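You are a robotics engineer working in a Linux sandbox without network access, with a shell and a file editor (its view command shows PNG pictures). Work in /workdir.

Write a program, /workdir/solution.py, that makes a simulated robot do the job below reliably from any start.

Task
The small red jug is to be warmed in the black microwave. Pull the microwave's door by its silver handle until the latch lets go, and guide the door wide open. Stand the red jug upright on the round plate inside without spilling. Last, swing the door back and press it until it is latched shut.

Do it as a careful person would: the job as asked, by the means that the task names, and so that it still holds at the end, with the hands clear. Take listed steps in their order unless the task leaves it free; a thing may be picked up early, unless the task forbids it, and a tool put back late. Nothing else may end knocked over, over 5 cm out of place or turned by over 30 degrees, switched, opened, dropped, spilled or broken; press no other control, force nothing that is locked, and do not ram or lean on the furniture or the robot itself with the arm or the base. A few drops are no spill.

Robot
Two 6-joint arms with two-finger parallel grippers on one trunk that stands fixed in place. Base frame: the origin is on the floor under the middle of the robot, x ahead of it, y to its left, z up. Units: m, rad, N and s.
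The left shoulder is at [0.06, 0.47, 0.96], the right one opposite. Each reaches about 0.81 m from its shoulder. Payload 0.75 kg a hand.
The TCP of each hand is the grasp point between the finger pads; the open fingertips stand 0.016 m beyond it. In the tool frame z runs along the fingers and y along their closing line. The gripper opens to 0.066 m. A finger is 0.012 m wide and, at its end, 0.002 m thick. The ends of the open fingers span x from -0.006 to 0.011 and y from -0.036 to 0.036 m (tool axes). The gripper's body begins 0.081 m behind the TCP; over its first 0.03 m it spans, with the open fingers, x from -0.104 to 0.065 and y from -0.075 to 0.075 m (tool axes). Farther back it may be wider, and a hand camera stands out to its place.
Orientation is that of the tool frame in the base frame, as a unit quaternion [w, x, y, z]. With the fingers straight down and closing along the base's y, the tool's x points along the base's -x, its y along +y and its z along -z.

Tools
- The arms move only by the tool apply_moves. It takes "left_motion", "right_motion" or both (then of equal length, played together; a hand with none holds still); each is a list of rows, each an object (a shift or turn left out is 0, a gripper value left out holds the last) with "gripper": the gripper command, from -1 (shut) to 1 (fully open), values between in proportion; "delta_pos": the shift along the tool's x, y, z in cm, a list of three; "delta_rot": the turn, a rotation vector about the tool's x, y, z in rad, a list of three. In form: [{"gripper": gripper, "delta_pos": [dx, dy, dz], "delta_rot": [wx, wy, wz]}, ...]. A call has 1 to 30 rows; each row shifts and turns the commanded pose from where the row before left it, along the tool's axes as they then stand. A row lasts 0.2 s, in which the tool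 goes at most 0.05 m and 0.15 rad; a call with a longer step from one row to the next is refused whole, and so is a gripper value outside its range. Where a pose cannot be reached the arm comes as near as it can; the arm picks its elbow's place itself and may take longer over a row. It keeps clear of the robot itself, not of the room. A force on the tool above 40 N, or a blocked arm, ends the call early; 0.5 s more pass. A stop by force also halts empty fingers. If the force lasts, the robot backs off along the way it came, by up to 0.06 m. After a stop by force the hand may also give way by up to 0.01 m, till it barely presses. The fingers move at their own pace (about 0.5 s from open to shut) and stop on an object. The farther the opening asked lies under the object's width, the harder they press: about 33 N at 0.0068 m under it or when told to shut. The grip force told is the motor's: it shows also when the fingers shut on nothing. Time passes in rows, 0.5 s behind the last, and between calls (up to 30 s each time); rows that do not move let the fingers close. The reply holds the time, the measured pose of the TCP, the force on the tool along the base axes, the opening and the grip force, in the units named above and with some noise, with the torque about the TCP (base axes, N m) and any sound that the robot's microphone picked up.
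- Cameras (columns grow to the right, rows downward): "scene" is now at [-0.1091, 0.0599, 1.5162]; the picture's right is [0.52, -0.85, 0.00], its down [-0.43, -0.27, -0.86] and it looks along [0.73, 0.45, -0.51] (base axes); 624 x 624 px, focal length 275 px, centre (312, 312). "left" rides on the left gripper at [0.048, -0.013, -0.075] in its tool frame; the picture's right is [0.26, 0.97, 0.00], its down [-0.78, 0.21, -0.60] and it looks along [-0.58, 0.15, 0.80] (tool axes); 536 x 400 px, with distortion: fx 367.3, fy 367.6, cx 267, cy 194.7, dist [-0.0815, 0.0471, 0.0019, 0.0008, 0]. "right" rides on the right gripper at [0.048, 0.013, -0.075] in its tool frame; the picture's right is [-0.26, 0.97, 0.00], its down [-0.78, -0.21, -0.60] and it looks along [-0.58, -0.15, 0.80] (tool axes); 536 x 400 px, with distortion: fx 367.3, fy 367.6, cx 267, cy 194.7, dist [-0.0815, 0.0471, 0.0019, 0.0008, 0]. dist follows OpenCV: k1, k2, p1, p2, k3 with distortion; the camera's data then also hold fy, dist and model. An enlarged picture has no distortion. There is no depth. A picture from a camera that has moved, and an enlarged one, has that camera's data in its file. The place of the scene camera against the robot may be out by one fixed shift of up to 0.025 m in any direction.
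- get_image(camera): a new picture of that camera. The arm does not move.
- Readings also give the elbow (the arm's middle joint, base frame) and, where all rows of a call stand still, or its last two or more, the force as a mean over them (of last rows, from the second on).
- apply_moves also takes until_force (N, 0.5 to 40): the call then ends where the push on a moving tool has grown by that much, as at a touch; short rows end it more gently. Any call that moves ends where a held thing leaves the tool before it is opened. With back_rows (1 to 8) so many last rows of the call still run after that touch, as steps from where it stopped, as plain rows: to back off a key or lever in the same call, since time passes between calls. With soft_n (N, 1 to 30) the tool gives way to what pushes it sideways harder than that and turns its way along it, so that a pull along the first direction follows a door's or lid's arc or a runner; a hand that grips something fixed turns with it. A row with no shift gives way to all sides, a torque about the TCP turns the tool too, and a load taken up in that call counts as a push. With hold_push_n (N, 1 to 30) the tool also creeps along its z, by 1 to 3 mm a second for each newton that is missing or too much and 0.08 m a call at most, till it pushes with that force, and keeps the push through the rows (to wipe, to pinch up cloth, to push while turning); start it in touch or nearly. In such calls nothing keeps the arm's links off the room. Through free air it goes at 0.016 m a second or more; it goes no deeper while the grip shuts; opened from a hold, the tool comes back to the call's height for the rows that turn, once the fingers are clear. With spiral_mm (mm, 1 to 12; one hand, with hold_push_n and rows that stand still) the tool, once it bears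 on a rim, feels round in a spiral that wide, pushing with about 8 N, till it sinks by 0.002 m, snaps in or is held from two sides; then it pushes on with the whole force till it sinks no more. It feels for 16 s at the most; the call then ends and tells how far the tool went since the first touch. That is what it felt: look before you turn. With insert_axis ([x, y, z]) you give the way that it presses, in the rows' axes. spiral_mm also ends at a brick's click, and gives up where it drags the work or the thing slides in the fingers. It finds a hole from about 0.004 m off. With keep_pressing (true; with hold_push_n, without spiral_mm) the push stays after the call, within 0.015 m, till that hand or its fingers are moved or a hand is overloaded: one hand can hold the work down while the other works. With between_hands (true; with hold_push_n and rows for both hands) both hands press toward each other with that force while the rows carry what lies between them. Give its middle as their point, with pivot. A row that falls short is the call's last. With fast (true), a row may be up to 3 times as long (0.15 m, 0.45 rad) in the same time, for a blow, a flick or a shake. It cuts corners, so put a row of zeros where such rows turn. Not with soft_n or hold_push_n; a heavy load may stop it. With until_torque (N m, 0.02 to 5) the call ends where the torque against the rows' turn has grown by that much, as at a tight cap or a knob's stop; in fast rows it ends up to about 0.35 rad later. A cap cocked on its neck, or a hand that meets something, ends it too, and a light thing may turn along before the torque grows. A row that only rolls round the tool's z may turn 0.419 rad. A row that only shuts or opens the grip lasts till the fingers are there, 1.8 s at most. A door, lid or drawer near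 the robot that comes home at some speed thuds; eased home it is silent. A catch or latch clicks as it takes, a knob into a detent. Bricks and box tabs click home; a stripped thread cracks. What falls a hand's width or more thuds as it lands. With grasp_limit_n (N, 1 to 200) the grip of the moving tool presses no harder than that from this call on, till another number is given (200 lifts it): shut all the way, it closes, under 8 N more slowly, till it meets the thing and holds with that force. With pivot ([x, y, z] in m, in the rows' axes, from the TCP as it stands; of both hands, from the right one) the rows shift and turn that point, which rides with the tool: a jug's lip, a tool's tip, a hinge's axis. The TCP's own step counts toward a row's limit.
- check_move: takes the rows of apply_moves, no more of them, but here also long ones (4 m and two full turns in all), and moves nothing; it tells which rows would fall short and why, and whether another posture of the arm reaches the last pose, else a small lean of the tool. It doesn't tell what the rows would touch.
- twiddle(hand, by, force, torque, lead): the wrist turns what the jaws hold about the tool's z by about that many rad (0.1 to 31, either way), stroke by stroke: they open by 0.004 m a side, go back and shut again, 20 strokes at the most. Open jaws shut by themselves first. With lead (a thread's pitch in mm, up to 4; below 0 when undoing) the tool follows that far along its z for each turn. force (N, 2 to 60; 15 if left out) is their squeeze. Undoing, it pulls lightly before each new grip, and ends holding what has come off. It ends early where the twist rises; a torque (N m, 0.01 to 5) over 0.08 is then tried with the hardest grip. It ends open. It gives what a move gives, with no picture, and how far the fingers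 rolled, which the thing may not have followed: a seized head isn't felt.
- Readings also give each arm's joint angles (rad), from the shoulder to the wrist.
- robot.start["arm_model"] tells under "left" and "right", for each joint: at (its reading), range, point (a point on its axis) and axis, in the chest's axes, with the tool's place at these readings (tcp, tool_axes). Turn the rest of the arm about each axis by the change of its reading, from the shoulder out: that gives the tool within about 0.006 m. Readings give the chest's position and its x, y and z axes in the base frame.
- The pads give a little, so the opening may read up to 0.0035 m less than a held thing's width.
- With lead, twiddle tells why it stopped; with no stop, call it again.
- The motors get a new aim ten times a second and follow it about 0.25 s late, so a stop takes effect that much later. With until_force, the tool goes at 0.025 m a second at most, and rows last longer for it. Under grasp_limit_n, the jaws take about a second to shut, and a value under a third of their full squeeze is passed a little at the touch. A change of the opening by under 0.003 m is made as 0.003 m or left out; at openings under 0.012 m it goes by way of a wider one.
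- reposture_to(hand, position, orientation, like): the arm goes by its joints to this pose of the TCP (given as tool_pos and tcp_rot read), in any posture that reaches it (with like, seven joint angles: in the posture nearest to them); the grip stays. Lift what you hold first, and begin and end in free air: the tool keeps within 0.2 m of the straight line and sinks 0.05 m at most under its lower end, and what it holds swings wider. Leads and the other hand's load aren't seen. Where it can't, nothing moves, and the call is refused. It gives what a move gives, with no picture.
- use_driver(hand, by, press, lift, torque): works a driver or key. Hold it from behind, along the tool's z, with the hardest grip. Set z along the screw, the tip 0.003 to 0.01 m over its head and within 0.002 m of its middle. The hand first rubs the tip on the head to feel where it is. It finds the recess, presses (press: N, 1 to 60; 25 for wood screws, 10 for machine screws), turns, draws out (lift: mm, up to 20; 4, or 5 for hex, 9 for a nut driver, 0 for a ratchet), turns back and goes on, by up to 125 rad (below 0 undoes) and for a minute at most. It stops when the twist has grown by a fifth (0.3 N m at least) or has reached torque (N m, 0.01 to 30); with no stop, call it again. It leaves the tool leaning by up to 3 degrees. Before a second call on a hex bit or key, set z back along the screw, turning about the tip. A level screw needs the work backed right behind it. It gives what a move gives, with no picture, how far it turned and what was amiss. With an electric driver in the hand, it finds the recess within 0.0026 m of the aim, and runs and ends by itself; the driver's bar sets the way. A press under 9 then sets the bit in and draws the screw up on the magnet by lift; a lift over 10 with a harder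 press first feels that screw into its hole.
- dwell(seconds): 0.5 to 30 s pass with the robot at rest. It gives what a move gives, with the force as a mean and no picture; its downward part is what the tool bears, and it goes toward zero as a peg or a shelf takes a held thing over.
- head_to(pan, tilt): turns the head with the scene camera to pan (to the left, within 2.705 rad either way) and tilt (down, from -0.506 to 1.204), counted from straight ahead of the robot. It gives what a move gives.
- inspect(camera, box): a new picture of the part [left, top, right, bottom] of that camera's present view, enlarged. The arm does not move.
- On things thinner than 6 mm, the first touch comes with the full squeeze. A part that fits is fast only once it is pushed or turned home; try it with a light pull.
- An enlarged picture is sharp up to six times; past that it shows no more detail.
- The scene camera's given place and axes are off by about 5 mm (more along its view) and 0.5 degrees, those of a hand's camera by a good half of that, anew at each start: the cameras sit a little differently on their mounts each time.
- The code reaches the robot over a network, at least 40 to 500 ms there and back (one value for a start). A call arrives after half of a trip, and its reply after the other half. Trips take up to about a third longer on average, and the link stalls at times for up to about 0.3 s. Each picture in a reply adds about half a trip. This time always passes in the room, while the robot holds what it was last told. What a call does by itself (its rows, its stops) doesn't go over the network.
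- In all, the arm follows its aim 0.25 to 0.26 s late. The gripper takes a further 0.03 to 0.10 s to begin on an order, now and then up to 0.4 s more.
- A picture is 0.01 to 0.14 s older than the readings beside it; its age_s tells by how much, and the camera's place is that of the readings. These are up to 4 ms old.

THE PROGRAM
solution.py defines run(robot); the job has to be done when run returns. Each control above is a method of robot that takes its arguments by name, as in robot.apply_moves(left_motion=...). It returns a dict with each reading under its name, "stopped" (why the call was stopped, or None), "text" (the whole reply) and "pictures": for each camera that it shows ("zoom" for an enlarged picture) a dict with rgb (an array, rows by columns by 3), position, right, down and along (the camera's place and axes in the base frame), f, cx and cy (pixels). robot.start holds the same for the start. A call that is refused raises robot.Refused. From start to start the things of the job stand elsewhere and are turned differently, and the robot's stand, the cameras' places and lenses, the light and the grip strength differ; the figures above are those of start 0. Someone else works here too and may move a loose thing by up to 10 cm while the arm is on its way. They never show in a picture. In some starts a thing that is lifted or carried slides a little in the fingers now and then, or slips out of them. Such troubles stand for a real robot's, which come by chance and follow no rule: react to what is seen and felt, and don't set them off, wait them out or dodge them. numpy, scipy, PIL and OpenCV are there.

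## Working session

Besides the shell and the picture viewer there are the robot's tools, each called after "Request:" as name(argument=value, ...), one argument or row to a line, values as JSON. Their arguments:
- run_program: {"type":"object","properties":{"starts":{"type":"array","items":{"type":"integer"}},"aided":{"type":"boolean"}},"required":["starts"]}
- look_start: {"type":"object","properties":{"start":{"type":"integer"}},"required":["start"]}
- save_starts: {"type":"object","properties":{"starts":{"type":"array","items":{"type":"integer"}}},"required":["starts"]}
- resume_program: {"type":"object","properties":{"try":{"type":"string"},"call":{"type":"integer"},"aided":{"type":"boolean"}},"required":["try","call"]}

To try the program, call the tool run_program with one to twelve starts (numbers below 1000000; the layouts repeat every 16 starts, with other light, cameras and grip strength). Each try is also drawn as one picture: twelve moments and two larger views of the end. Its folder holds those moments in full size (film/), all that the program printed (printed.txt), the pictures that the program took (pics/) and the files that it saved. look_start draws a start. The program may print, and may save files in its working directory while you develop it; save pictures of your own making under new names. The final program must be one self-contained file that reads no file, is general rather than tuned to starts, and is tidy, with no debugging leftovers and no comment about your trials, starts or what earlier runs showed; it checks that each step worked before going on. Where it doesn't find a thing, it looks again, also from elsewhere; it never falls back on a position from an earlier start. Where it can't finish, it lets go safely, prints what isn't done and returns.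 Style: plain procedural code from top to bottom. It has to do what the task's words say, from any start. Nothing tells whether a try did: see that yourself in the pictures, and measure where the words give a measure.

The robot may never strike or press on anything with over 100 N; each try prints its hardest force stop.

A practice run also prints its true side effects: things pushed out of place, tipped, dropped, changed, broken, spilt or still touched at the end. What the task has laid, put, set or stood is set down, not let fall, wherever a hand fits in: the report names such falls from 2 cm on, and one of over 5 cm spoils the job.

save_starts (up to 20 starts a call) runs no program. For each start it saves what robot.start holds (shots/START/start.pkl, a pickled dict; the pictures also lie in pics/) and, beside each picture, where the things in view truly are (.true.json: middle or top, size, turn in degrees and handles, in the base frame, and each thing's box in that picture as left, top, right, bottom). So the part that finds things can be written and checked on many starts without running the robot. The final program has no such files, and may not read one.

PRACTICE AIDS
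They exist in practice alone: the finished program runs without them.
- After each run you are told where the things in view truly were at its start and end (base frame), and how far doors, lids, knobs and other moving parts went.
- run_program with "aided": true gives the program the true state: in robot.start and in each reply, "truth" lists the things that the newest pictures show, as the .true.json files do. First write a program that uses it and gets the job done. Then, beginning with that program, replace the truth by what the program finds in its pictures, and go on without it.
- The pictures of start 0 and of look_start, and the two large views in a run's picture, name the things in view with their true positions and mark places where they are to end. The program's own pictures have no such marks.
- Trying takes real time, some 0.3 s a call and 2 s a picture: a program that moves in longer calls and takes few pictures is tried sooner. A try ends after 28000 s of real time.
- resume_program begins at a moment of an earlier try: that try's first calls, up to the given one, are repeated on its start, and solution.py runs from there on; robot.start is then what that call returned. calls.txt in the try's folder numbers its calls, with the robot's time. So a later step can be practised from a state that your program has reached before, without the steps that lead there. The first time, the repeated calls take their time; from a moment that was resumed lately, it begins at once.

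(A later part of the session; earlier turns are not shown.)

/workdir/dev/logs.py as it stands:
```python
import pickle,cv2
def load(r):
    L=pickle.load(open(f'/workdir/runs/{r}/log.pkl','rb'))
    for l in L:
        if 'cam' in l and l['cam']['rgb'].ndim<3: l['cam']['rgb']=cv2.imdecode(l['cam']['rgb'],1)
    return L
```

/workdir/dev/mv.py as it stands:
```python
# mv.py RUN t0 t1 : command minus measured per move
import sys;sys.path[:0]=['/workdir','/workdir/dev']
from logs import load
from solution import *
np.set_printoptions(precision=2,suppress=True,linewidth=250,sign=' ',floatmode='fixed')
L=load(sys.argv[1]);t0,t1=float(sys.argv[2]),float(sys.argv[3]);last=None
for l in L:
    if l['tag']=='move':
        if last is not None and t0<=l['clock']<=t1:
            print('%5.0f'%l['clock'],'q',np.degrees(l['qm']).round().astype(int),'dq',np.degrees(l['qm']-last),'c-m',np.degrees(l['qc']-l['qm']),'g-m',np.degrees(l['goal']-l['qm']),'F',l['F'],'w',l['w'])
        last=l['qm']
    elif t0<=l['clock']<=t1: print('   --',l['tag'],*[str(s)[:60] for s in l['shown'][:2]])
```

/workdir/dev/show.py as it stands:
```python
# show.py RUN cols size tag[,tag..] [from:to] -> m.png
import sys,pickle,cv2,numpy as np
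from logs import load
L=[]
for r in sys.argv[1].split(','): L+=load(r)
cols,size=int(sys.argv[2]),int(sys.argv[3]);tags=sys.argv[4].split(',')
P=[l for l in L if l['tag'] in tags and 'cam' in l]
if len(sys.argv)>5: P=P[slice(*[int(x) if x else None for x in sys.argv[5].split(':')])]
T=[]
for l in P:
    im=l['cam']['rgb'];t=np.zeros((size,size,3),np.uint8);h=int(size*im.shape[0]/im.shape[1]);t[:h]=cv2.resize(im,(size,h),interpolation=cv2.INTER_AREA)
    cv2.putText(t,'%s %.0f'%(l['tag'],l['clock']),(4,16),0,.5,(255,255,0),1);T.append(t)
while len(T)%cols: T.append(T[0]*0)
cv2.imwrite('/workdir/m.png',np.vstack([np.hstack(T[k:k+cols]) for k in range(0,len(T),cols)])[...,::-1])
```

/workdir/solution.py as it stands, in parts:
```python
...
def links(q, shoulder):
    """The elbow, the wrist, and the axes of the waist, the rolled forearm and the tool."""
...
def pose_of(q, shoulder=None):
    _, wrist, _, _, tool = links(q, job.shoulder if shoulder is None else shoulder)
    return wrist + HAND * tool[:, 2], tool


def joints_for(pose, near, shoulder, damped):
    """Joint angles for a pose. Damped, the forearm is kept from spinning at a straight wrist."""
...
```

```bash
cd /workdir; cat > dev/t25.py <<'E'
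import sys;sys.path[:0]=['/workdir','/workdir/dev']
from logs import load
from solution import *
np.set_printoptions(precision=2,suppress=True,linewidth=250,sign=' ',floatmode='fixed')
rows=[]
for k,r in enumerate(sys.argv[1:]):
    L=load(r);last=None;s=np.zeros(6)
    for i,l in enumerate(L):
        if l['tag']=='cut' and l['clock']>12: break
        if l['tag']!='move' or l['clock']<13: continue
        nxt=L[i+1]['tag'] if i+1<len(L) else ''
        if last is not None:
            dq=np.degrees(l['qm']-last);e=np.degrees(l['qc']-l['qm']);w=links(l['qm'],l['shoulder'])[1]-l['shoulder']
            free=(l['w']>.02 and abs(l['w']-.048)>.002 or .0085<l['w']<.0095) and nxt!='down' and abs(e).max()<4 and abs(l['qm'][4])>.3 and l['qm'][2]>.75
            if free: rows.append((k,dq,e,l['qm'],np.hypot(*w[:2]),l['F']))
        last=l['qm']
K=np.array([r[0] for r in rows]);DQ,E,Q=[np.array([r[i] for r in rows]) for i in(1,2,3)];LV=np.array([r[4] for r in rows]);print(len(rows))
for name,sel in(('small',abs(DQ).max(1)<3),('large',abs(DQ).max(1)>=3)):
  print(name,sel.sum())
  for j in range(6):
    m=sel&(abs(DQ[:,j])>.35)
    S=np.clip(DQ/.3,-1,1);S[:,1]=np.clip((E[:,1]+.1+1.6*(.5+LV))/(.44+1.5*LV)-.3,-1,1) if j!=1 else S[:,1]
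    fore=np.cos(Q[:,1]+Q[:,2]-np.pi/2);tool=np.array([np.hypot(*pose_of(q,np.zeros(3))[1][:2,2]) for q in Q])
    A=np.c_[np.ones(len(E)),LV,fore,tool,S]
    x=np.linalg.lstsq(A[m],E[m,j],rcond=None)[0];res=E[m,j]-A[m]@x
    print(j,m.sum(),'const,lever,fore,tool',x[:4],'signs',x[4:],'rms %.2f of %.2f'%(res.std(),E[m,j].std()),'per run',np.array([res[K[m]==k].mean() if (K[m]==k).any() else 0 for k in range(K.max()+1)]))
E
python3 dev/t25.py 025_start{37,44,41,34,45,36}; python3 dev/mv.py 025_start45 70 140 | cut -c1-220
```

```text
203
small 93
0 12 const,lever,fore,tool [  2.98 -10.03   2.33  -1.12] signs [-0.06 -0.24  0.03 -0.19 -0.22 -0.08] rms 0.13 of 0.29 per run [ 0.04  0.00  0.00 -0.06  0.11 -0.02]
1 30 const,lever,fore,tool [ 0.43 -5.33  0.90 -0.26] signs [-0.05  1.07 -0.16 -0.06 -0.00  0.01] rms 0.17 of 1.11 per run [-0.06 -0.09  0.20  0.01  0.01  0.06]
2 36 const,lever,fore,tool [ 1.07 -2.90  0.32 -0.84] signs [ 0.14 -0.03  0.39  0.03 -0.05  0.11] rms 0.31 of 0.64 per run [ 0.32 -0.10  0.00 -0.10 -0.02 -0.19]
3 44 const,lever,fore,tool [-0.22  1.04  0.05 -0.14] signs [ 0.00 -0.03  0.02  0.07  0.02  0.13] rms 0.34 of 0.36 per run [-0.00 -0.19  0.08  0.26 -0.00 -0.22]
4 47 const,lever,fore,tool [-0.56  0.82  0.36 -0.04] signs [-0.08  0.10 -0.01 -0.12  0.18 -0.05] rms 0.23 of 0.36 per run [ 0.01  0.02  0.02 -0.06  0.21 -0.04]
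5 46 const,lever,fore,tool [ 0.51 -1.35  0.13 -0.29] signs [-0.07 -0.08 -0.06  0.20 -0.08  0.14] rms 0.34 of 0.38 per run [ 0.04  0.19 -0.40 -0.12 -0.22  0.57]
large 110
0 91 const,lever,fore,tool [ 0.17 -0.29  0.00 -0.11] signs [ 0.16  0.03 -0.02 -0.04 -0.03  0.01] rms 0.16 of 0.26 per run [-0.05 -0.01  0.02  0.05 -0.01  0.03]
1 109 const,lever,fore,tool [ 0.50 -3.36 -0.24 -0.04] signs [ 0.10  0.98  0.01  0.12 -0.01  0.08] rms 0.36 of 0.94 per run [-0.07 -0.02  0.01  0.09 -0.07  0.14]
2 110 const,lever,fore,tool [-0.13  0.03 -0.35  0.06] signs [ 0.02 -0.23  0.20 -0.04 -0.08  0.06] rms 0.40 of 0.59 per run [ 0.04  0.04  0.15 -0.09  0.11 -0.35]
3 98 const,lever,fore,tool [ 0.17  0.10 -0.41  0.29] signs [-0.12 -0.02  0.08  0.17  0.04 -0.11] rms 0.39 of 0.51 per run [-0.06  0.08  0.09 -0.02 -0.04 -0.01]
4 109 const,lever,fore,tool [-0.23 -0.39  0.38 -0.06] signs [-0.05  0.14 -0.02 -0.07  0.21 -0.06] rms 0.34 of 0.45 per run [ 0.05  0.01 -0.19 -0.03 -0.02  0.18]
5 97 const,lever,fore,tool [-0.24 -0.42  0.62 -0.29] signs [ 0.08  0.02  0.01  0.04 -0.10  0.23] rms 0.38 of 0.47 per run [ 0.04 -0.12  0.03  0.06 -0.08  0.12]
   70 q [ -8  29  48 -55  45  54] dq [ 0.20 -0.22  1.01  0.19  0.67  1.26] c-m [ 0.02 -2.55 -0.70  0.50  0.36 -0.82] g-m [-0.11  0.10 -0.83  0.01 -0.34 -1.02] F [27.7, -4.4, 8.4] w 0.0657
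   71 q [ -8  29  47 -55  45  53] dq [ 0.03  0.33 -1.42  0.02  0.02 -0.83] c-m [-0.25 -0.31 -1.22  0.50 -0.40 -1.00] g-m [-0.15 -0.23  0.59 -0.01 -0.36 -0.20] F [-24.0, 3.4, -9.4] w 0.0657
   -- settle 4 1.5954809415868214
   -- ahead None
   72 q [ -8  30  47 -55  45  52] dq [-0.02  0.12 -0.17  0.18 -0.04 -0.28] c-m [-0.22 -0.43 -1.04  0.31 -0.36 -0.72] g-m [-0.12 -0.35  0.76 -0.19 -0.32  0.09] F [-23.0, 4.3, -9.2] w 0.0657
   74 q [ -5  19  61 -60  46  59] dq [  3.62 -10.65  14.29  -5.81   0.85   6.63] c-m [ 0.19 -2.61  0.05 -0.32  0.32  0.19] g-m [ 0.17 -0.27  0.61 -0.22 -0.04  0.68] F [23.2, -3.3, 8.8] w 0.0657
   -- jug [ 0.08 -0.40  1.15] True
   76 q [-19   5  69  -3  43   0] dq [-14.65 -14.37   8.50  57.24  -2.39 -59.36] c-m [-0.64 -2.39  0.36  1.43 -0.52 -1.24] g-m [-0.54 -0.41  0.92  0.93 -0.48 -0.43] F [17.7, -5.8, 11.3] w 0.0657
   -- settle 0 3.9013992941964615
   -- ahead [-0.00  0.00  0.00]
   -- plan [ 0.09 -0.40  1.15] 126.0
   78 q [ -5  19  61 -60  46  59] dq [ 14.87  14.38  -8.38 -56.85   2.53  59.56] c-m [ 0.02 -0.28 -0.06 -0.71 -0.21 -0.00] g-m [ 0.00 -0.28  0.50 -0.60 -0.17  0.48] F [3.8, 0.2, 7.3] w 0.0657
   -- settle 0 1.3610846042745683
   -- ahead [-0.02  0.00  0.00]
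   -- jug [ 0.08 -0.40  1.15] True
   80 q [-20   4  70  -2  43  -1] dq [-15.20 -14.63   8.80  57.83  -2.81 -60.57] c-m [-0.32 -2.14 -0.06  0.46 -0.24 -0.23] g-m [-0.22 -0.16  0.50 -0.05 -0.20  0.58] F [18.0, -5.9, 11.6] w 0.0657
   -- settle 0 2.9909834117002014
   -- ahead [-0.00  0.00  0.00]
   -- plan [ 0.08 -0.40  1.15] 123.0
   82 q [ -5  19  61 -60  46  59] dq [ 15.09  14.48  -8.55 -57.87   2.87  60.62] c-m [ 0.07 -0.12 -0.31 -0.66 -0.27 -0.06] g-m [ 0.06 -0.12  0.24 -0.56 -0.23  0.43] F [3.9, -0.2, 7.1] w 0.0657
   -- settle 0 1.0918764498065905
   -- ahead [-0.02  0.00  0.00]
   -- jug [ 0.09 -0.40  1.15] True
   84 q [-20   5  70  -3  43  -1] dq [-14.92 -14.23   8.29  57.31  -2.75 -60.02] c-m [-0.44 -2.17 -0.08  1.01 -0.30 -0.83] g-m [-0.33 -0.19  0.47  0.51 -0.26 -0.02] F [18.3, -5.2, 11.7] w 0.0657
   -- settle 0 2.4467885645719276
   -- ahead [-0.00  0.00  0.00]
   -- plan [ 0.09 -0.40  1.15] 123.0
   86 q [ -5  19  61 -60  46  60] dq [ 15.06  14.72  -8.75 -57.71   2.82  60.35] c-m [-0.05 -0.38 -0.22 -0.14 -0.31 -0.56] g-m [-0.06 -0.37  0.34 -0.04 -0.27 -0.07] F [3.8, 0.1, 6.3] w 0.0657
   -- settle 0 2.2427398692376186
   -- ahead [-0.02  0.00  0.00]
   -- jug [ 0.08 -0.40  1.15] True
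   88 q [-20   5  69  -3  43  -1] dq [-15.19 -14.74   8.56  57.81  -2.77 -60.36] c-m [-0.36 -2.36  0.37  0.91 -0.41 -0.82] g-m [-0.26 -0.38  0.93  0.41 -0.37 -0.01] F [17.9, -5.2, 11.2] w 0.0657
   -- settle 0 3.4975571549602917
   -- ahead [-0.00  0.00  0.00]
   -- plan [ 0.08 -0.40  1.15] 123.0
   90 q [ -5  19  61 -60  46  59] dq [ 14.90  14.45  -8.51 -57.10   2.47  59.67] c-m [ 0.22 -0.32  0.09 -0.97 -0.06  0.31] g-m [ 0.20 -0.32  0.65 -0.87 -0.01  0.80] F [2.9, -0.3, 6.9] w 0.0657
   -- settle 0 1.6610498471787019
   -- ahead [-0.02  0.00  0.00]
   92 q [ -8  30  46 -54  45  52] dq [ -3.65  10.53 -14.42   5.72  -0.77  -7.32] c-m [-0.16 -0.36 -0.88 -0.24 -0.38  0.09] g-m [-0.06 -0.28  0.93 -0.75 -0.39  0.89] F [-23.8, 4.2, -10.9] w 0.0657
   93 q [ -8  30  47 -55  45  52] dq [ 0.02  0.19  0.22 -0.71 -0.30  0.58] c-m [-0.23 -3.02  0.15 -0.15 -0.47 -0.18] g-m [-0.07 -0.47  0.71 -0.04 -0.09  0.31] F [25.7, -1.9, 7.5] w 0.0657
   94 q [ -8  29  47 -55  44  52] dq [-0.04 -0.61  0.70 -0.08 -0.30  0.14] c-m [-0.27 -2.88  0.14 -0.11 -0.26 -0.01] g-m [-0.03  0.13  0.01  0.03  0.21  0.17] F [29.6, -2.5, 10.6] w 0.0657
   95 q [ -9  29  48 -55  45  53] dq [-0.17  0.30  0.52  0.19  0.34  0.38] c-m [-0.13 -0.52 -0.38 -0.27  0.18 -0.23] g-m [ 0.14 -0.16 -0.52 -0.16 -0.13 -0.21] F [-14.0, 1.9, -4.0] w 0.0657
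   96 q [ -9  29  47 -55  44  53] dq [ 0.08 -0.16 -0.64 -0.71 -0.22  0.37] c-m [ 0.07 -2.88 -0.99  0.27 -0.17 -0.70] g-m [ 0.05  0.00  0.12  0.55  0.09 -0.58] F [5.5, -0.2, -3.2] w 0.0657
   -- settle 4 2.5651473767229143
   -- ahead [-0.01  0.00  0.00]
   99 q [-11  42  27 -47  47  43] dq [ -2.61  12.55 -20.04   8.20   2.74 -10.44] c-m [-0.19  0.39 -2.74  0.51  1.09 -1.19] g-m [-0.06  0.97 -1.62  0.70  0.91 -1.07] F [-27.5, 4.7, -10.3] w 0.0657
  100 q [-11  43  25 -46  49  41] dq [ 0.01  1.71 -2.68  1.01  1.50 -1.57] c-m [-0.26 -0.64 -0.75  0.19  0.27 -0.31] g-m [-0.07 -0.75  1.05 -0.31 -0.59  0.50] F [-25.8, 3.6, -9.0] w 0.0657
  101 q [-11  42  26 -47  48  42] dq [-0.10 -1.32  1.64 -0.71 -0.92  0.93] c-m [-0.23 -2.48 -0.97  0.13  0.06 -0.66] g-m [ 0.03  0.57 -0.59  0.40  0.32 -0.43] F [30.6, -3.4, 9.6] w 0.0657
  102 q [-11  42  26 -46  48  42] dq [-0.06 -0.13  0.28  0.41 -0.11  0.19] c-m [-0.14  0.12 -1.99  0.18  0.71 -0.93] g-m [ 0.09  0.70 -0.87 -0.01  0.44 -0.62] F [5.4, 0.6, 6.9] w 0.0657
  103 q [-11  43  26 -46  48  42] dq [-0.06  0.70 -0.42 -0.04  0.13 -0.37] c-m [ 0.16  0.11 -2.26  0.21  1.01 -1.17] g-m [ 0.15  0.00 -0.45  0.03  0.31 -0.24] F [-24.9, 2.7, -8.6] w 0.0657
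   -- settle 4 3.0707276431299713
   -- at jug [ 0.00 -0.00 -0.00]
  104 q [-11  43  26 -47  48  42] dq [ 0.05  0.04 -0.04 -0.23  0.03 -0.05] c-m [ 0.12  0.07 -2.22  0.44  0.98 -1.12] g-m [ 0.10 -0.04 -0.41  0.26  0.27 -0.19] F [2.3, -0.4, 4.2] w 0.0475
  108 q [-11  43  24 -46  50  40] dq [ 0.50 -0.22 -2.44  0.82  2.63 -1.88] c-m [ 0.07 -3.41 -0.09  0.08 -0.30 -0.19] g-m [ 0.05 -0.96  1.72 -0.11 -1.01  0.74] F [29.6, -4.7, 7.8] w 0.0484
   -- lifted 0.0484 [-0.01  0.00  0.01]
   -- carry [ 0.19 -0.20  0.91] [-0.07 -0.20  0.98]
  114 q [-6 -8 94 -2 19 -2] dq [  4.81 -50.63  70.48  43.81 -31.82 -41.64] c-m [  1.93  16.73  34.32   0.01 -51.75   0.11] g-m [  1.92  16.24  35.29  -0.17 -51.82   1.00] F [16.1, -2.4, 5.7] w 0.0481
  121 q [ -4   9 128  -1 -33  -2] dq [  2.12  17.27  34.14   0.94 -51.16  -0.66] c-m [-0.19 -0.54  0.17 -0.93 -0.60  0.77] g-m [-0.21 -1.02  1.14 -1.10 -0.66  1.66] F [3.5, -1.7, 6.0] w 0.0481
  121 q [ -4   9 129  -1 -33  -2] dq [-0.02  0.04  0.64 -0.35 -0.90  0.42] c-m [-0.33 -2.48  0.22 -0.72 -0.36  0.68] g-m [-0.19 -1.06  0.51 -0.76  0.24  1.24] F [14.6, -0.5, -6.0] w 0.0481
  122 q [ -4   9 129  -2 -33  -1] dq [-0.24 -0.60  0.51 -0.96  0.74  1.10] c-m [-0.28 -2.57  0.22 -0.45  0.20  0.26] g-m [ 0.05 -0.46 -0.01  0.20 -0.50  0.14] F [13.6, 0.3, -9.6] w 0.0481
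  123 q [ -4   8 129  -3 -33  -1] dq [-0.07 -0.45  0.11 -0.27 -0.39  0.14] c-m [-0.16 -2.57  0.10  0.06 -0.47  0.26] g-m [ 0.12 -0.00 -0.12  0.47 -0.11 -0.00] F [11.4, -0.4, -6.9] w 0.0481
   -- settle 3 1.3940776073215244
   -- mouth 0.0481 [-0.00 -0.00 -0.00]
  130 q [-3 51 54 -5  0  2] dq [  1.50  42.43 -75.88  -2.40  32.72   2.66] c-m [ 0.12  2.70 -7.92  0.18  3.45 -0.13] g-m [ 0.28  3.36 -6.12  2.87  3.25 -2.66] F [-28.3, -4.0, -0.9] w 0.0481
  131 q [-3 54 46 -3  3  0] dq [ 0.16  3.74 -7.23  1.64  3.49 -1.59] c-m [-0.06 -1.04 -0.69  0.06 -0.04 -0.06] g-m [ 0.12 -0.38  1.11  1.23 -0.24 -1.08] F [-32.9, -2.0, -2.3] w 0.0481
   -- inside 0.0481 [ 0.00 -0.00  0.00]
  132 q [-3 55 47 -3  3  0] dq [-0.02  0.34  0.29  0.09 -0.38 -0.12] c-m [-0.05 -1.11  0.83  0.02 -0.76  0.01] g-m [ 0.14 -0.45  1.09  1.14 -0.39 -0.95] F [-1.5, -0.2, 4.2] w 0.0481
  133 q [-3 55 47 -5  1  2] dq [ 0.01  0.07  0.56 -2.00 -1.61  1.87] c-m [-0.05 -0.97  0.93  0.05  0.46  0.11] g-m [ 0.13 -0.31  0.71  3.14  0.83 -2.82] F [14.4, 1.1, 5.4] w 0.0481
   -- down 9.000000000000002 [ 2.09 -2.10 13.63]
  134 q [-3 55 47 -4  1  0] dq [-0.01 -0.08 -0.44  1.80  0.10 -2.21] c-m [-0.23 -2.16 -0.36 -0.02 -0.18 -0.05] g-m [ 0.01  0.08  0.44 -1.80 -0.10  2.21] F [-23.0, -0.8, -3.6] w 0.0481
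  135 q [-3 55 47 -3  1 -1] dq [-0.01  0.05 -0.12  0.61 -0.09 -0.77] c-m [-0.22 -2.21 -0.24 -0.02 -0.09  0.12] g-m [ 0.02  0.03  0.56 -2.42 -0.01  2.98] F [-13.8, -0.8, -3.7] w 0.066
   -- released [ 0.00 -0.00  0.02]
  139 q [ -3  34  84  -2 -14  -1] dq [  0.00 -20.37  37.37   0.87 -15.51  -0.06] c-m [-0.05 -3.15  0.45 -0.58 -0.53  0.48] g-m [ 0.15  0.26  0.23 -0.14 -0.17  0.22] F [22.1, -1.2, -4.0] w 0.066
   -- ahead [-0.00  0.00  0.00]
```

```bash
cd /workdir; cat > dev/t26.py <<'E'
import sys;sys.path[:0]=['/workdir','/workdir/dev']
from logs import load
from solution import *
np.set_printoptions(precision=2,suppress=True,linewidth=250,sign=' ',floatmode='fixed')
rows=[];R=sys.argv[1:]
for k,r in enumerate(R):
    L=load(r);last=None;on=False
    for i,l in enumerate(L):
        if l['tag']=='oven': on=True
        if l['tag']=='cut' and on: break
        if l['tag']!='move' or not on: continue
        nxt=L[i+1]['tag'] if i+1<len(L) else ''
        if last is not None:
            dq=np.degrees(l['qm']-last);e=np.degrees(l['qc']-l['qm']);w=links(l['qm'],l['shoulder'])[1]-l['shoulder']
            free=(l['w']>.02 and abs(l['w']-.048)>.002 or .0085<l['w']<.0095) and nxt!='down' and abs(e).max()<4 and abs(l['qm'][4])>.3
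            lead=np.degrees(l['qc']-l['goal'])
            if free and abs(lead).max()<5: rows.append((k,dq,l['qc'],l['qm'],np.hypot(*w[:2]),l['shoulder']))
        last=l['qm']
K=np.array([r[0] for r in rows]);DQ,QC,QM=[np.array([r[i] for r in rows]) for i in(1,2,3)];LV=np.array([r[4] for r in rows]);sh=rows[0][5]
P=[pose_of(q,sh) for q in QC];ref=np.array([.3,.5,1.1])
def errs(T):
    out=[]
    for k,(p,a),q in zip(K,P,QM):
        t=T[k];Rm=Rotation.from_rotvec(np.radians(t[3:])).as_matrix()
        out.append(joints_for((ref+Rm@(p-ref)+t[:3]/1000,Rm@a),q,sh,False)-q)
    return np.degrees(out)
S=np.sign(DQ);fore=np.cos(QM[:,1]+QM[:,2]-np.pi/2);tool=np.array([np.hypot(*a[:2,2]) for p,a in P])
def res(x,show=False):
    E=errs(x.reshape(-1,6));out=[]
    for j in range(6):
        m=abs(DQ[:,j])>(.35 if j!=1 else .5);A=np.c_[S[:,j],S[:,j]*LV,np.ones(len(E))*(j in(1,2,4)),LV*(j==1),fore*(j in(1,2)),tool*(j in(1,2,4))]
        c=np.linalg.lstsq(A[m],E[m,j],rcond=None)[0];r=E[m,j]-A[m]@c;out.append(r*(2 if j==0 else 1))
        if show: print(j,m.sum(),c,'rms %.2f'%r.std())
    return np.concatenate(out+[x*.02])
res(np.zeros(6*len(R)),True)
f=least_squares(res,np.zeros(6*len(R)),loss='soft_l1',f_scale=.4,diff_step=None,x_scale=1,max_nfev=8);print(f.x.reshape(-1,6));res(f.x,True)
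E
python3 dev/t26.py 025_start{37,44,41,34,45,36}; python3 - <<'E'
import sys;sys.path[:0]=['/workdir/dev']
from logs import load
L=load('025_start45');print([l['text'] for l in L if l['tag']=='move'][3])
E
```

```text
0 116 [ 0.25 -0.15  0.00  0.00  0.00  0.00] rms 0.18
1 143 [ 0.13  2.27  0.19 -2.53 -0.44  0.10] rms 0.37
2 170 [ 0.60 -0.47 -0.09  0.00 -0.25 -0.24] rms 0.57
3 161 [-0.14  0.90  0.00  0.00  0.00  0.00] rms 0.42
4 178 [ 0.37 -0.28 -0.02  0.00  0.00 -0.01] rms 0.38
5 163 [ 0.04  0.41  0.00  0.00  0.00  0.00] rms 0.43
[[ 0.34  0.19 -0.79  0.06  0.23  0.05]
 [ 0.40 -0.20 -1.10 -0.00  0.24  0.05]
 [ 0.09 -0.12 -0.57  0.08  0.16 -0.02]
 [-0.51 -0.45 -1.43 -0.06  0.41  0.18]
 [ 0.31  0.11 -2.03  0.11  0.37  0.07]
 [-0.99 -0.95 -2.47 -0.15  0.34  0.07]]
0 116 [ 0.25 -0.23  0.00  0.00  0.00  0.00] rms 0.17
1 143 [ 0.12  2.24  0.59 -2.82 -0.52 -0.03] rms 0.31
2 170 [ 0.57 -0.45 -0.32  0.00 -0.07  0.20] rms 0.43
3 161 [ 0.08  0.30  0.00  0.00  0.00  0.00] rms 0.39
4 178 [ 0.33 -0.26  0.01  0.00  0.00 -0.18] rms 0.33
5 163 [ 0.07  0.32  0.00  0.00  0.00  0.00] rms 0.38
clock: 16.1
left_tool_pos: [0.3512, 0.2661, 1.035]
left_tcp_rot: [0.369, 0.06, 0.927, -0.044]
left_ft_force: [5.9, -10.2, 3.8]
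left_moment: [0.38, 0.04, 0.21]
left_width: 0.066
left_grip_force: 0.0
left_joint angles: [0.855, -0.365, 0.0, 2.211, -0.663, 0.773, 1.086]
left_elbow: [0.0259, 0.5088, 1.26
```

```bash
cd /workdir; cat dev/src/r5.py; cat dev/src/e9.py; grep -n "snapshot open" runs/025_start36/trace.txt; grep -E " (6[0-9]|7[0-9])\.[0-9] s" runs/025_start36/calls.txt; cd dev; python3 show.py 025_start45 5 380 ahead,"at jug",lifted
```

```text
def run(robot):
    begin(robot)
    take_arm('left')
    def quat(axes):
        x, y, z, w = Rotation.from_matrix(axes).as_quat()
        return [w, x, y, z]
    def put(pose):
        q = solve(pose)
        job.reply = robot.reposture_to(hand='left', position=pose[0].tolist(), orientation=quat(pose[1]), like=np.insert(q * [-1, 1, 1, -1, 1, -1], 2, 0).tolist())
        start_afresh(); job.aim = pose
        trace('put', np.degrees(read_joints() - q), job.reply['text'][:0])
    b = -0.9
    try:
        for eps in (0, 0.003, 0.01, 0.03):
            pose = job.shoulder + 0.5 * heading(b) + 0.2 * Z, facing(b + eps, 21 * DEG)
            put(pose)
            for step in (0.005, 0.015, 0.04):
                out = []
                for phase in (0, 0.2, 0.4, 0.6, 0.8):
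                    n = min(29, int(0.15 / step))
                    first = 0.1 - step * (n // 2 + phase)
                    rows = [{'delta_pos': (100 * -d * Z @ pose[1]).tolist()} for d in [first] + [step] * n]
                    r = robot.check_move(left_motion=rows)
                    out.append(r['text'][:150].replace('\n', ' '))
                trace('check', eps, step, len(set(out)), set(out))
            for pace in (0.005, 0.015):
                job.q = solve(pose)
                for k in range(8):
                    rows = [{'delta_pos': (100 * -pace * Z @ pose[1]).tolist()}] * int(round(0.03 / pace))
                    ok = send(rows)
                    trace('real', eps, pace, k, ok, read_joints()[3:], job.reply['left_joint angles'][4:])
                    if not ok or k == 5: break
                put(pose)
    finally:
        dump()
def run(robot):
    job.robot,job.reply,job.heard=robot,robot.start,''
    take_arm('left')
    rng=np.random.default_rng(1)
    def rec(tag,d): note(tag,q=job.q.copy(),qm=read_joints(),d=d,aim=job.aim,pose=read_pose(job.reply))
    rec('start',0)
    cam=robot.start['pictures']['scene']
    follow(joint_ramp(job.q,job.q*[0,1,1,1,1,1]+[-1.0,0,0,0,0,0]),0.045)
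    for d,z,p,yw in ((0.3,1.15,70,0),(0.45,1.05,20,0),(0.62,1.28,15,0),(0.70,1.22,15,0),(0.72,1.0,35,0),(0.5,0.98,90,0),(0.38,1.05,35,30),(0.5,1.25,45,-25),(0.25,1.1,90,0)):
        P=job.shoulder*[1,1,0]+heading(-1.0)*d+z*Z
        q=solve((P,facing(-1.0+yw*DEG,p*DEG)))
        s=rng.choice([-1,1],6)
        for sg in(1,-1):
            follow(joint_ramp(job.q,q-0.06*sg*s),0.045);follow(joint_ramp(job.q,q),0.015);rec('slow',sg*s)
        follow(joint_ramp(job.q,q-0.06*s),0.045);follow(joint_ramp(job.q,q),0.045);rec('fast',s)
    P=np.array([0.3,0.1,1.25])
    for k,M in enumerate((facing(-1.2,60*DEG),facing(-1.2,0),facing(-1.2,0,np.pi/2),facing(0.1,75*DEG))):
        q=solve((P,M))
        if q is None: print('skip',k);continue
        follow(joint_ramp(job.q,q),0.045);p,M=read_pose(job.reply)
        d=p-0.1*M[:,2]-cam['position'];u=np.array([d@cam['right'],d@cam['down']])/(d@cam['along'])*cam['f']+312
        u=np.clip(u,130,494).astype(int).tolist()
        note('hand',pose=(p,M),q=read_joints(),cam=robot.inspect(camera='scene',box=[u[0]-130,u[1]-130,u[0]+130,u[1]+130])['pictures']['zoom'])
    dump()
19:62 snapshot open
33 60.3 s apply_moves
34 62.1 s apply_moves
35 62.2 s inspect
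36 68.4 s apply_moves
37 68.5 s get_image
38 69.6 s apply_moves
39 69.7 s get_image
40 71.7 s apply_moves
41 72.5 s apply_moves
42 73.3 s apply_moves
43 74.1 s apply_moves
44 75.1 s apply_moves
45 75.2 s get_image
46 78.0 s apply_moves
47 78.8 s apply_moves
48 79.6 s apply_moves
```

View /workdir/m.png

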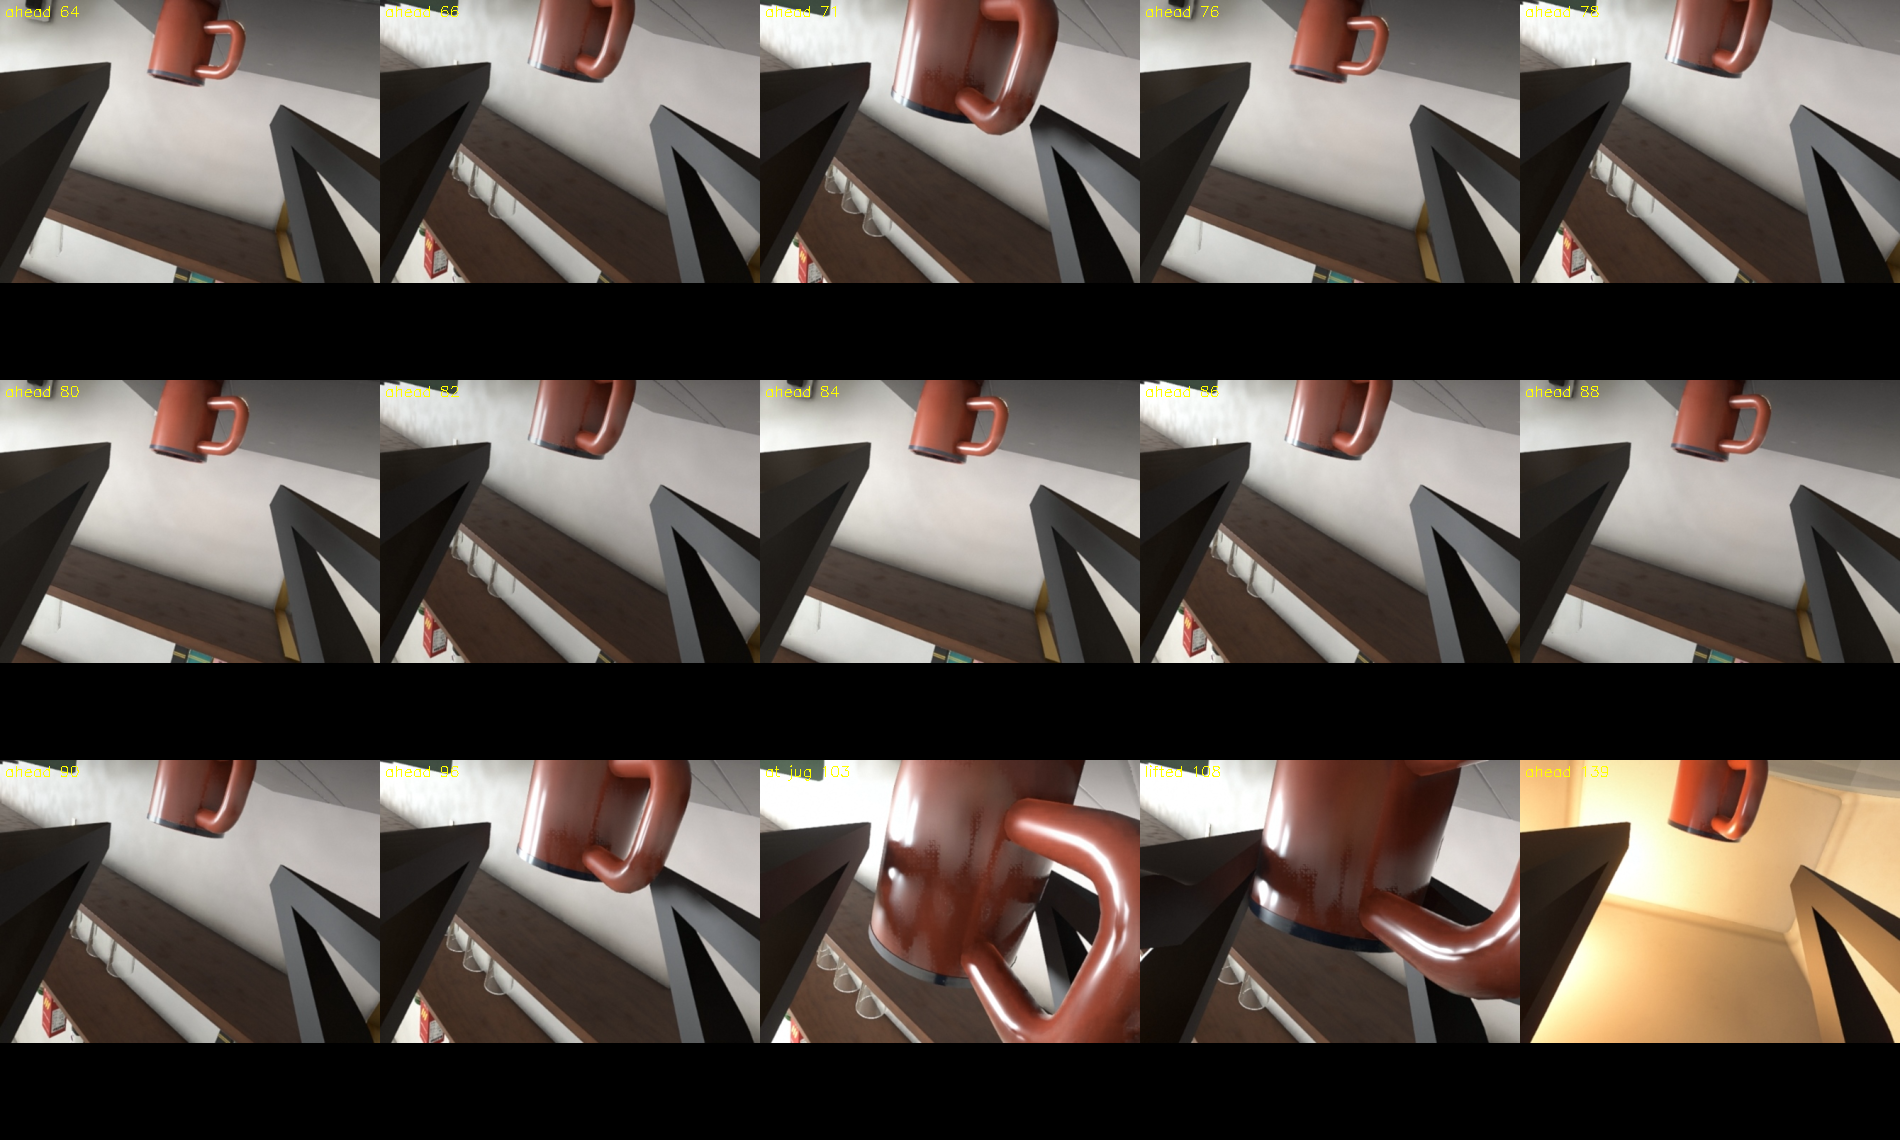

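```bash
cd /workdir/dev; python3 show.py 025_start45,025_start37,025_start36 4 470 "at jug",lifted,mouth,inside; cp ../m.png ../m1.png; python3 show.py 025_start41,025_start34,025_start44,025_start37 4 470 "spoon gripped",carried,raised,laid; grep -E "down|released|inside|lifted|at jug" ../runs/025_start36/trace.txt ../runs/025_start45/trace.txt | cut -c1-150
```

```text
../runs/025_start36/trace.txt:81 at jug [-0.0013 -0.0016 -0.0023]
../runs/025_start36/trace.txt:85 lifted 0.0488 [-0.0086 -0.0006  0.0084]
../runs/025_start36/trace.txt:109 inside 0.048 [-0.0012 -0.0005 -0.0085]
../runs/025_start36/trace.txt:111 down 9 [-1.0514 -1.5719 -0.7187] [-9.3, 0.4, 4.1]
../runs/025_start36/trace.txt:112 down 6 [-0.7925 -1.5681 -0.8918] [12.1, 0.1, 5.5]
../runs/025_start36/trace.txt:112 down 3 [-0.4187 -1.6    -1.1814] [6.2, -0.3, 6.9]
../runs/025_start36/trace.txt:113 down 2.602e-15 [-0.1504 -1.5366 -1.1692] [3.8, -0.3, 7.5]
../runs/025_start36/trace.txt:114 down -3 [ 0.4239 -1.4993 -1.4732] [1.6, -0.4, 8.1]
../runs/025_start36/trace.txt:115 down -6 [ 0.6658 -1.7468 -1.8363] [12.3, -1.2, 8.5]
../runs/025_start36/trace.txt:117 released [ 0.0004 -0.002  -0.0029]
../runs/025_start45/trace.txt:103 at jug [ 0.0004 -0.0015 -0.0027]
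../runs/025_start45/trace.txt:108 lifted 0.0484 [-0.0056  0.0034  0.0109]
../runs/025_start45/trace.txt:131 inside 0.0481 [ 0.0019 -0.002   0.0035]
../runs/025_start45/trace.txt:133 down 9 [ 2.0902 -2.0978 13.6321] [14.4, 1.1, 5.4]
../runs/025_start45/trace.txt:135 released [ 0.0031 -0.0023  0.0188]
```

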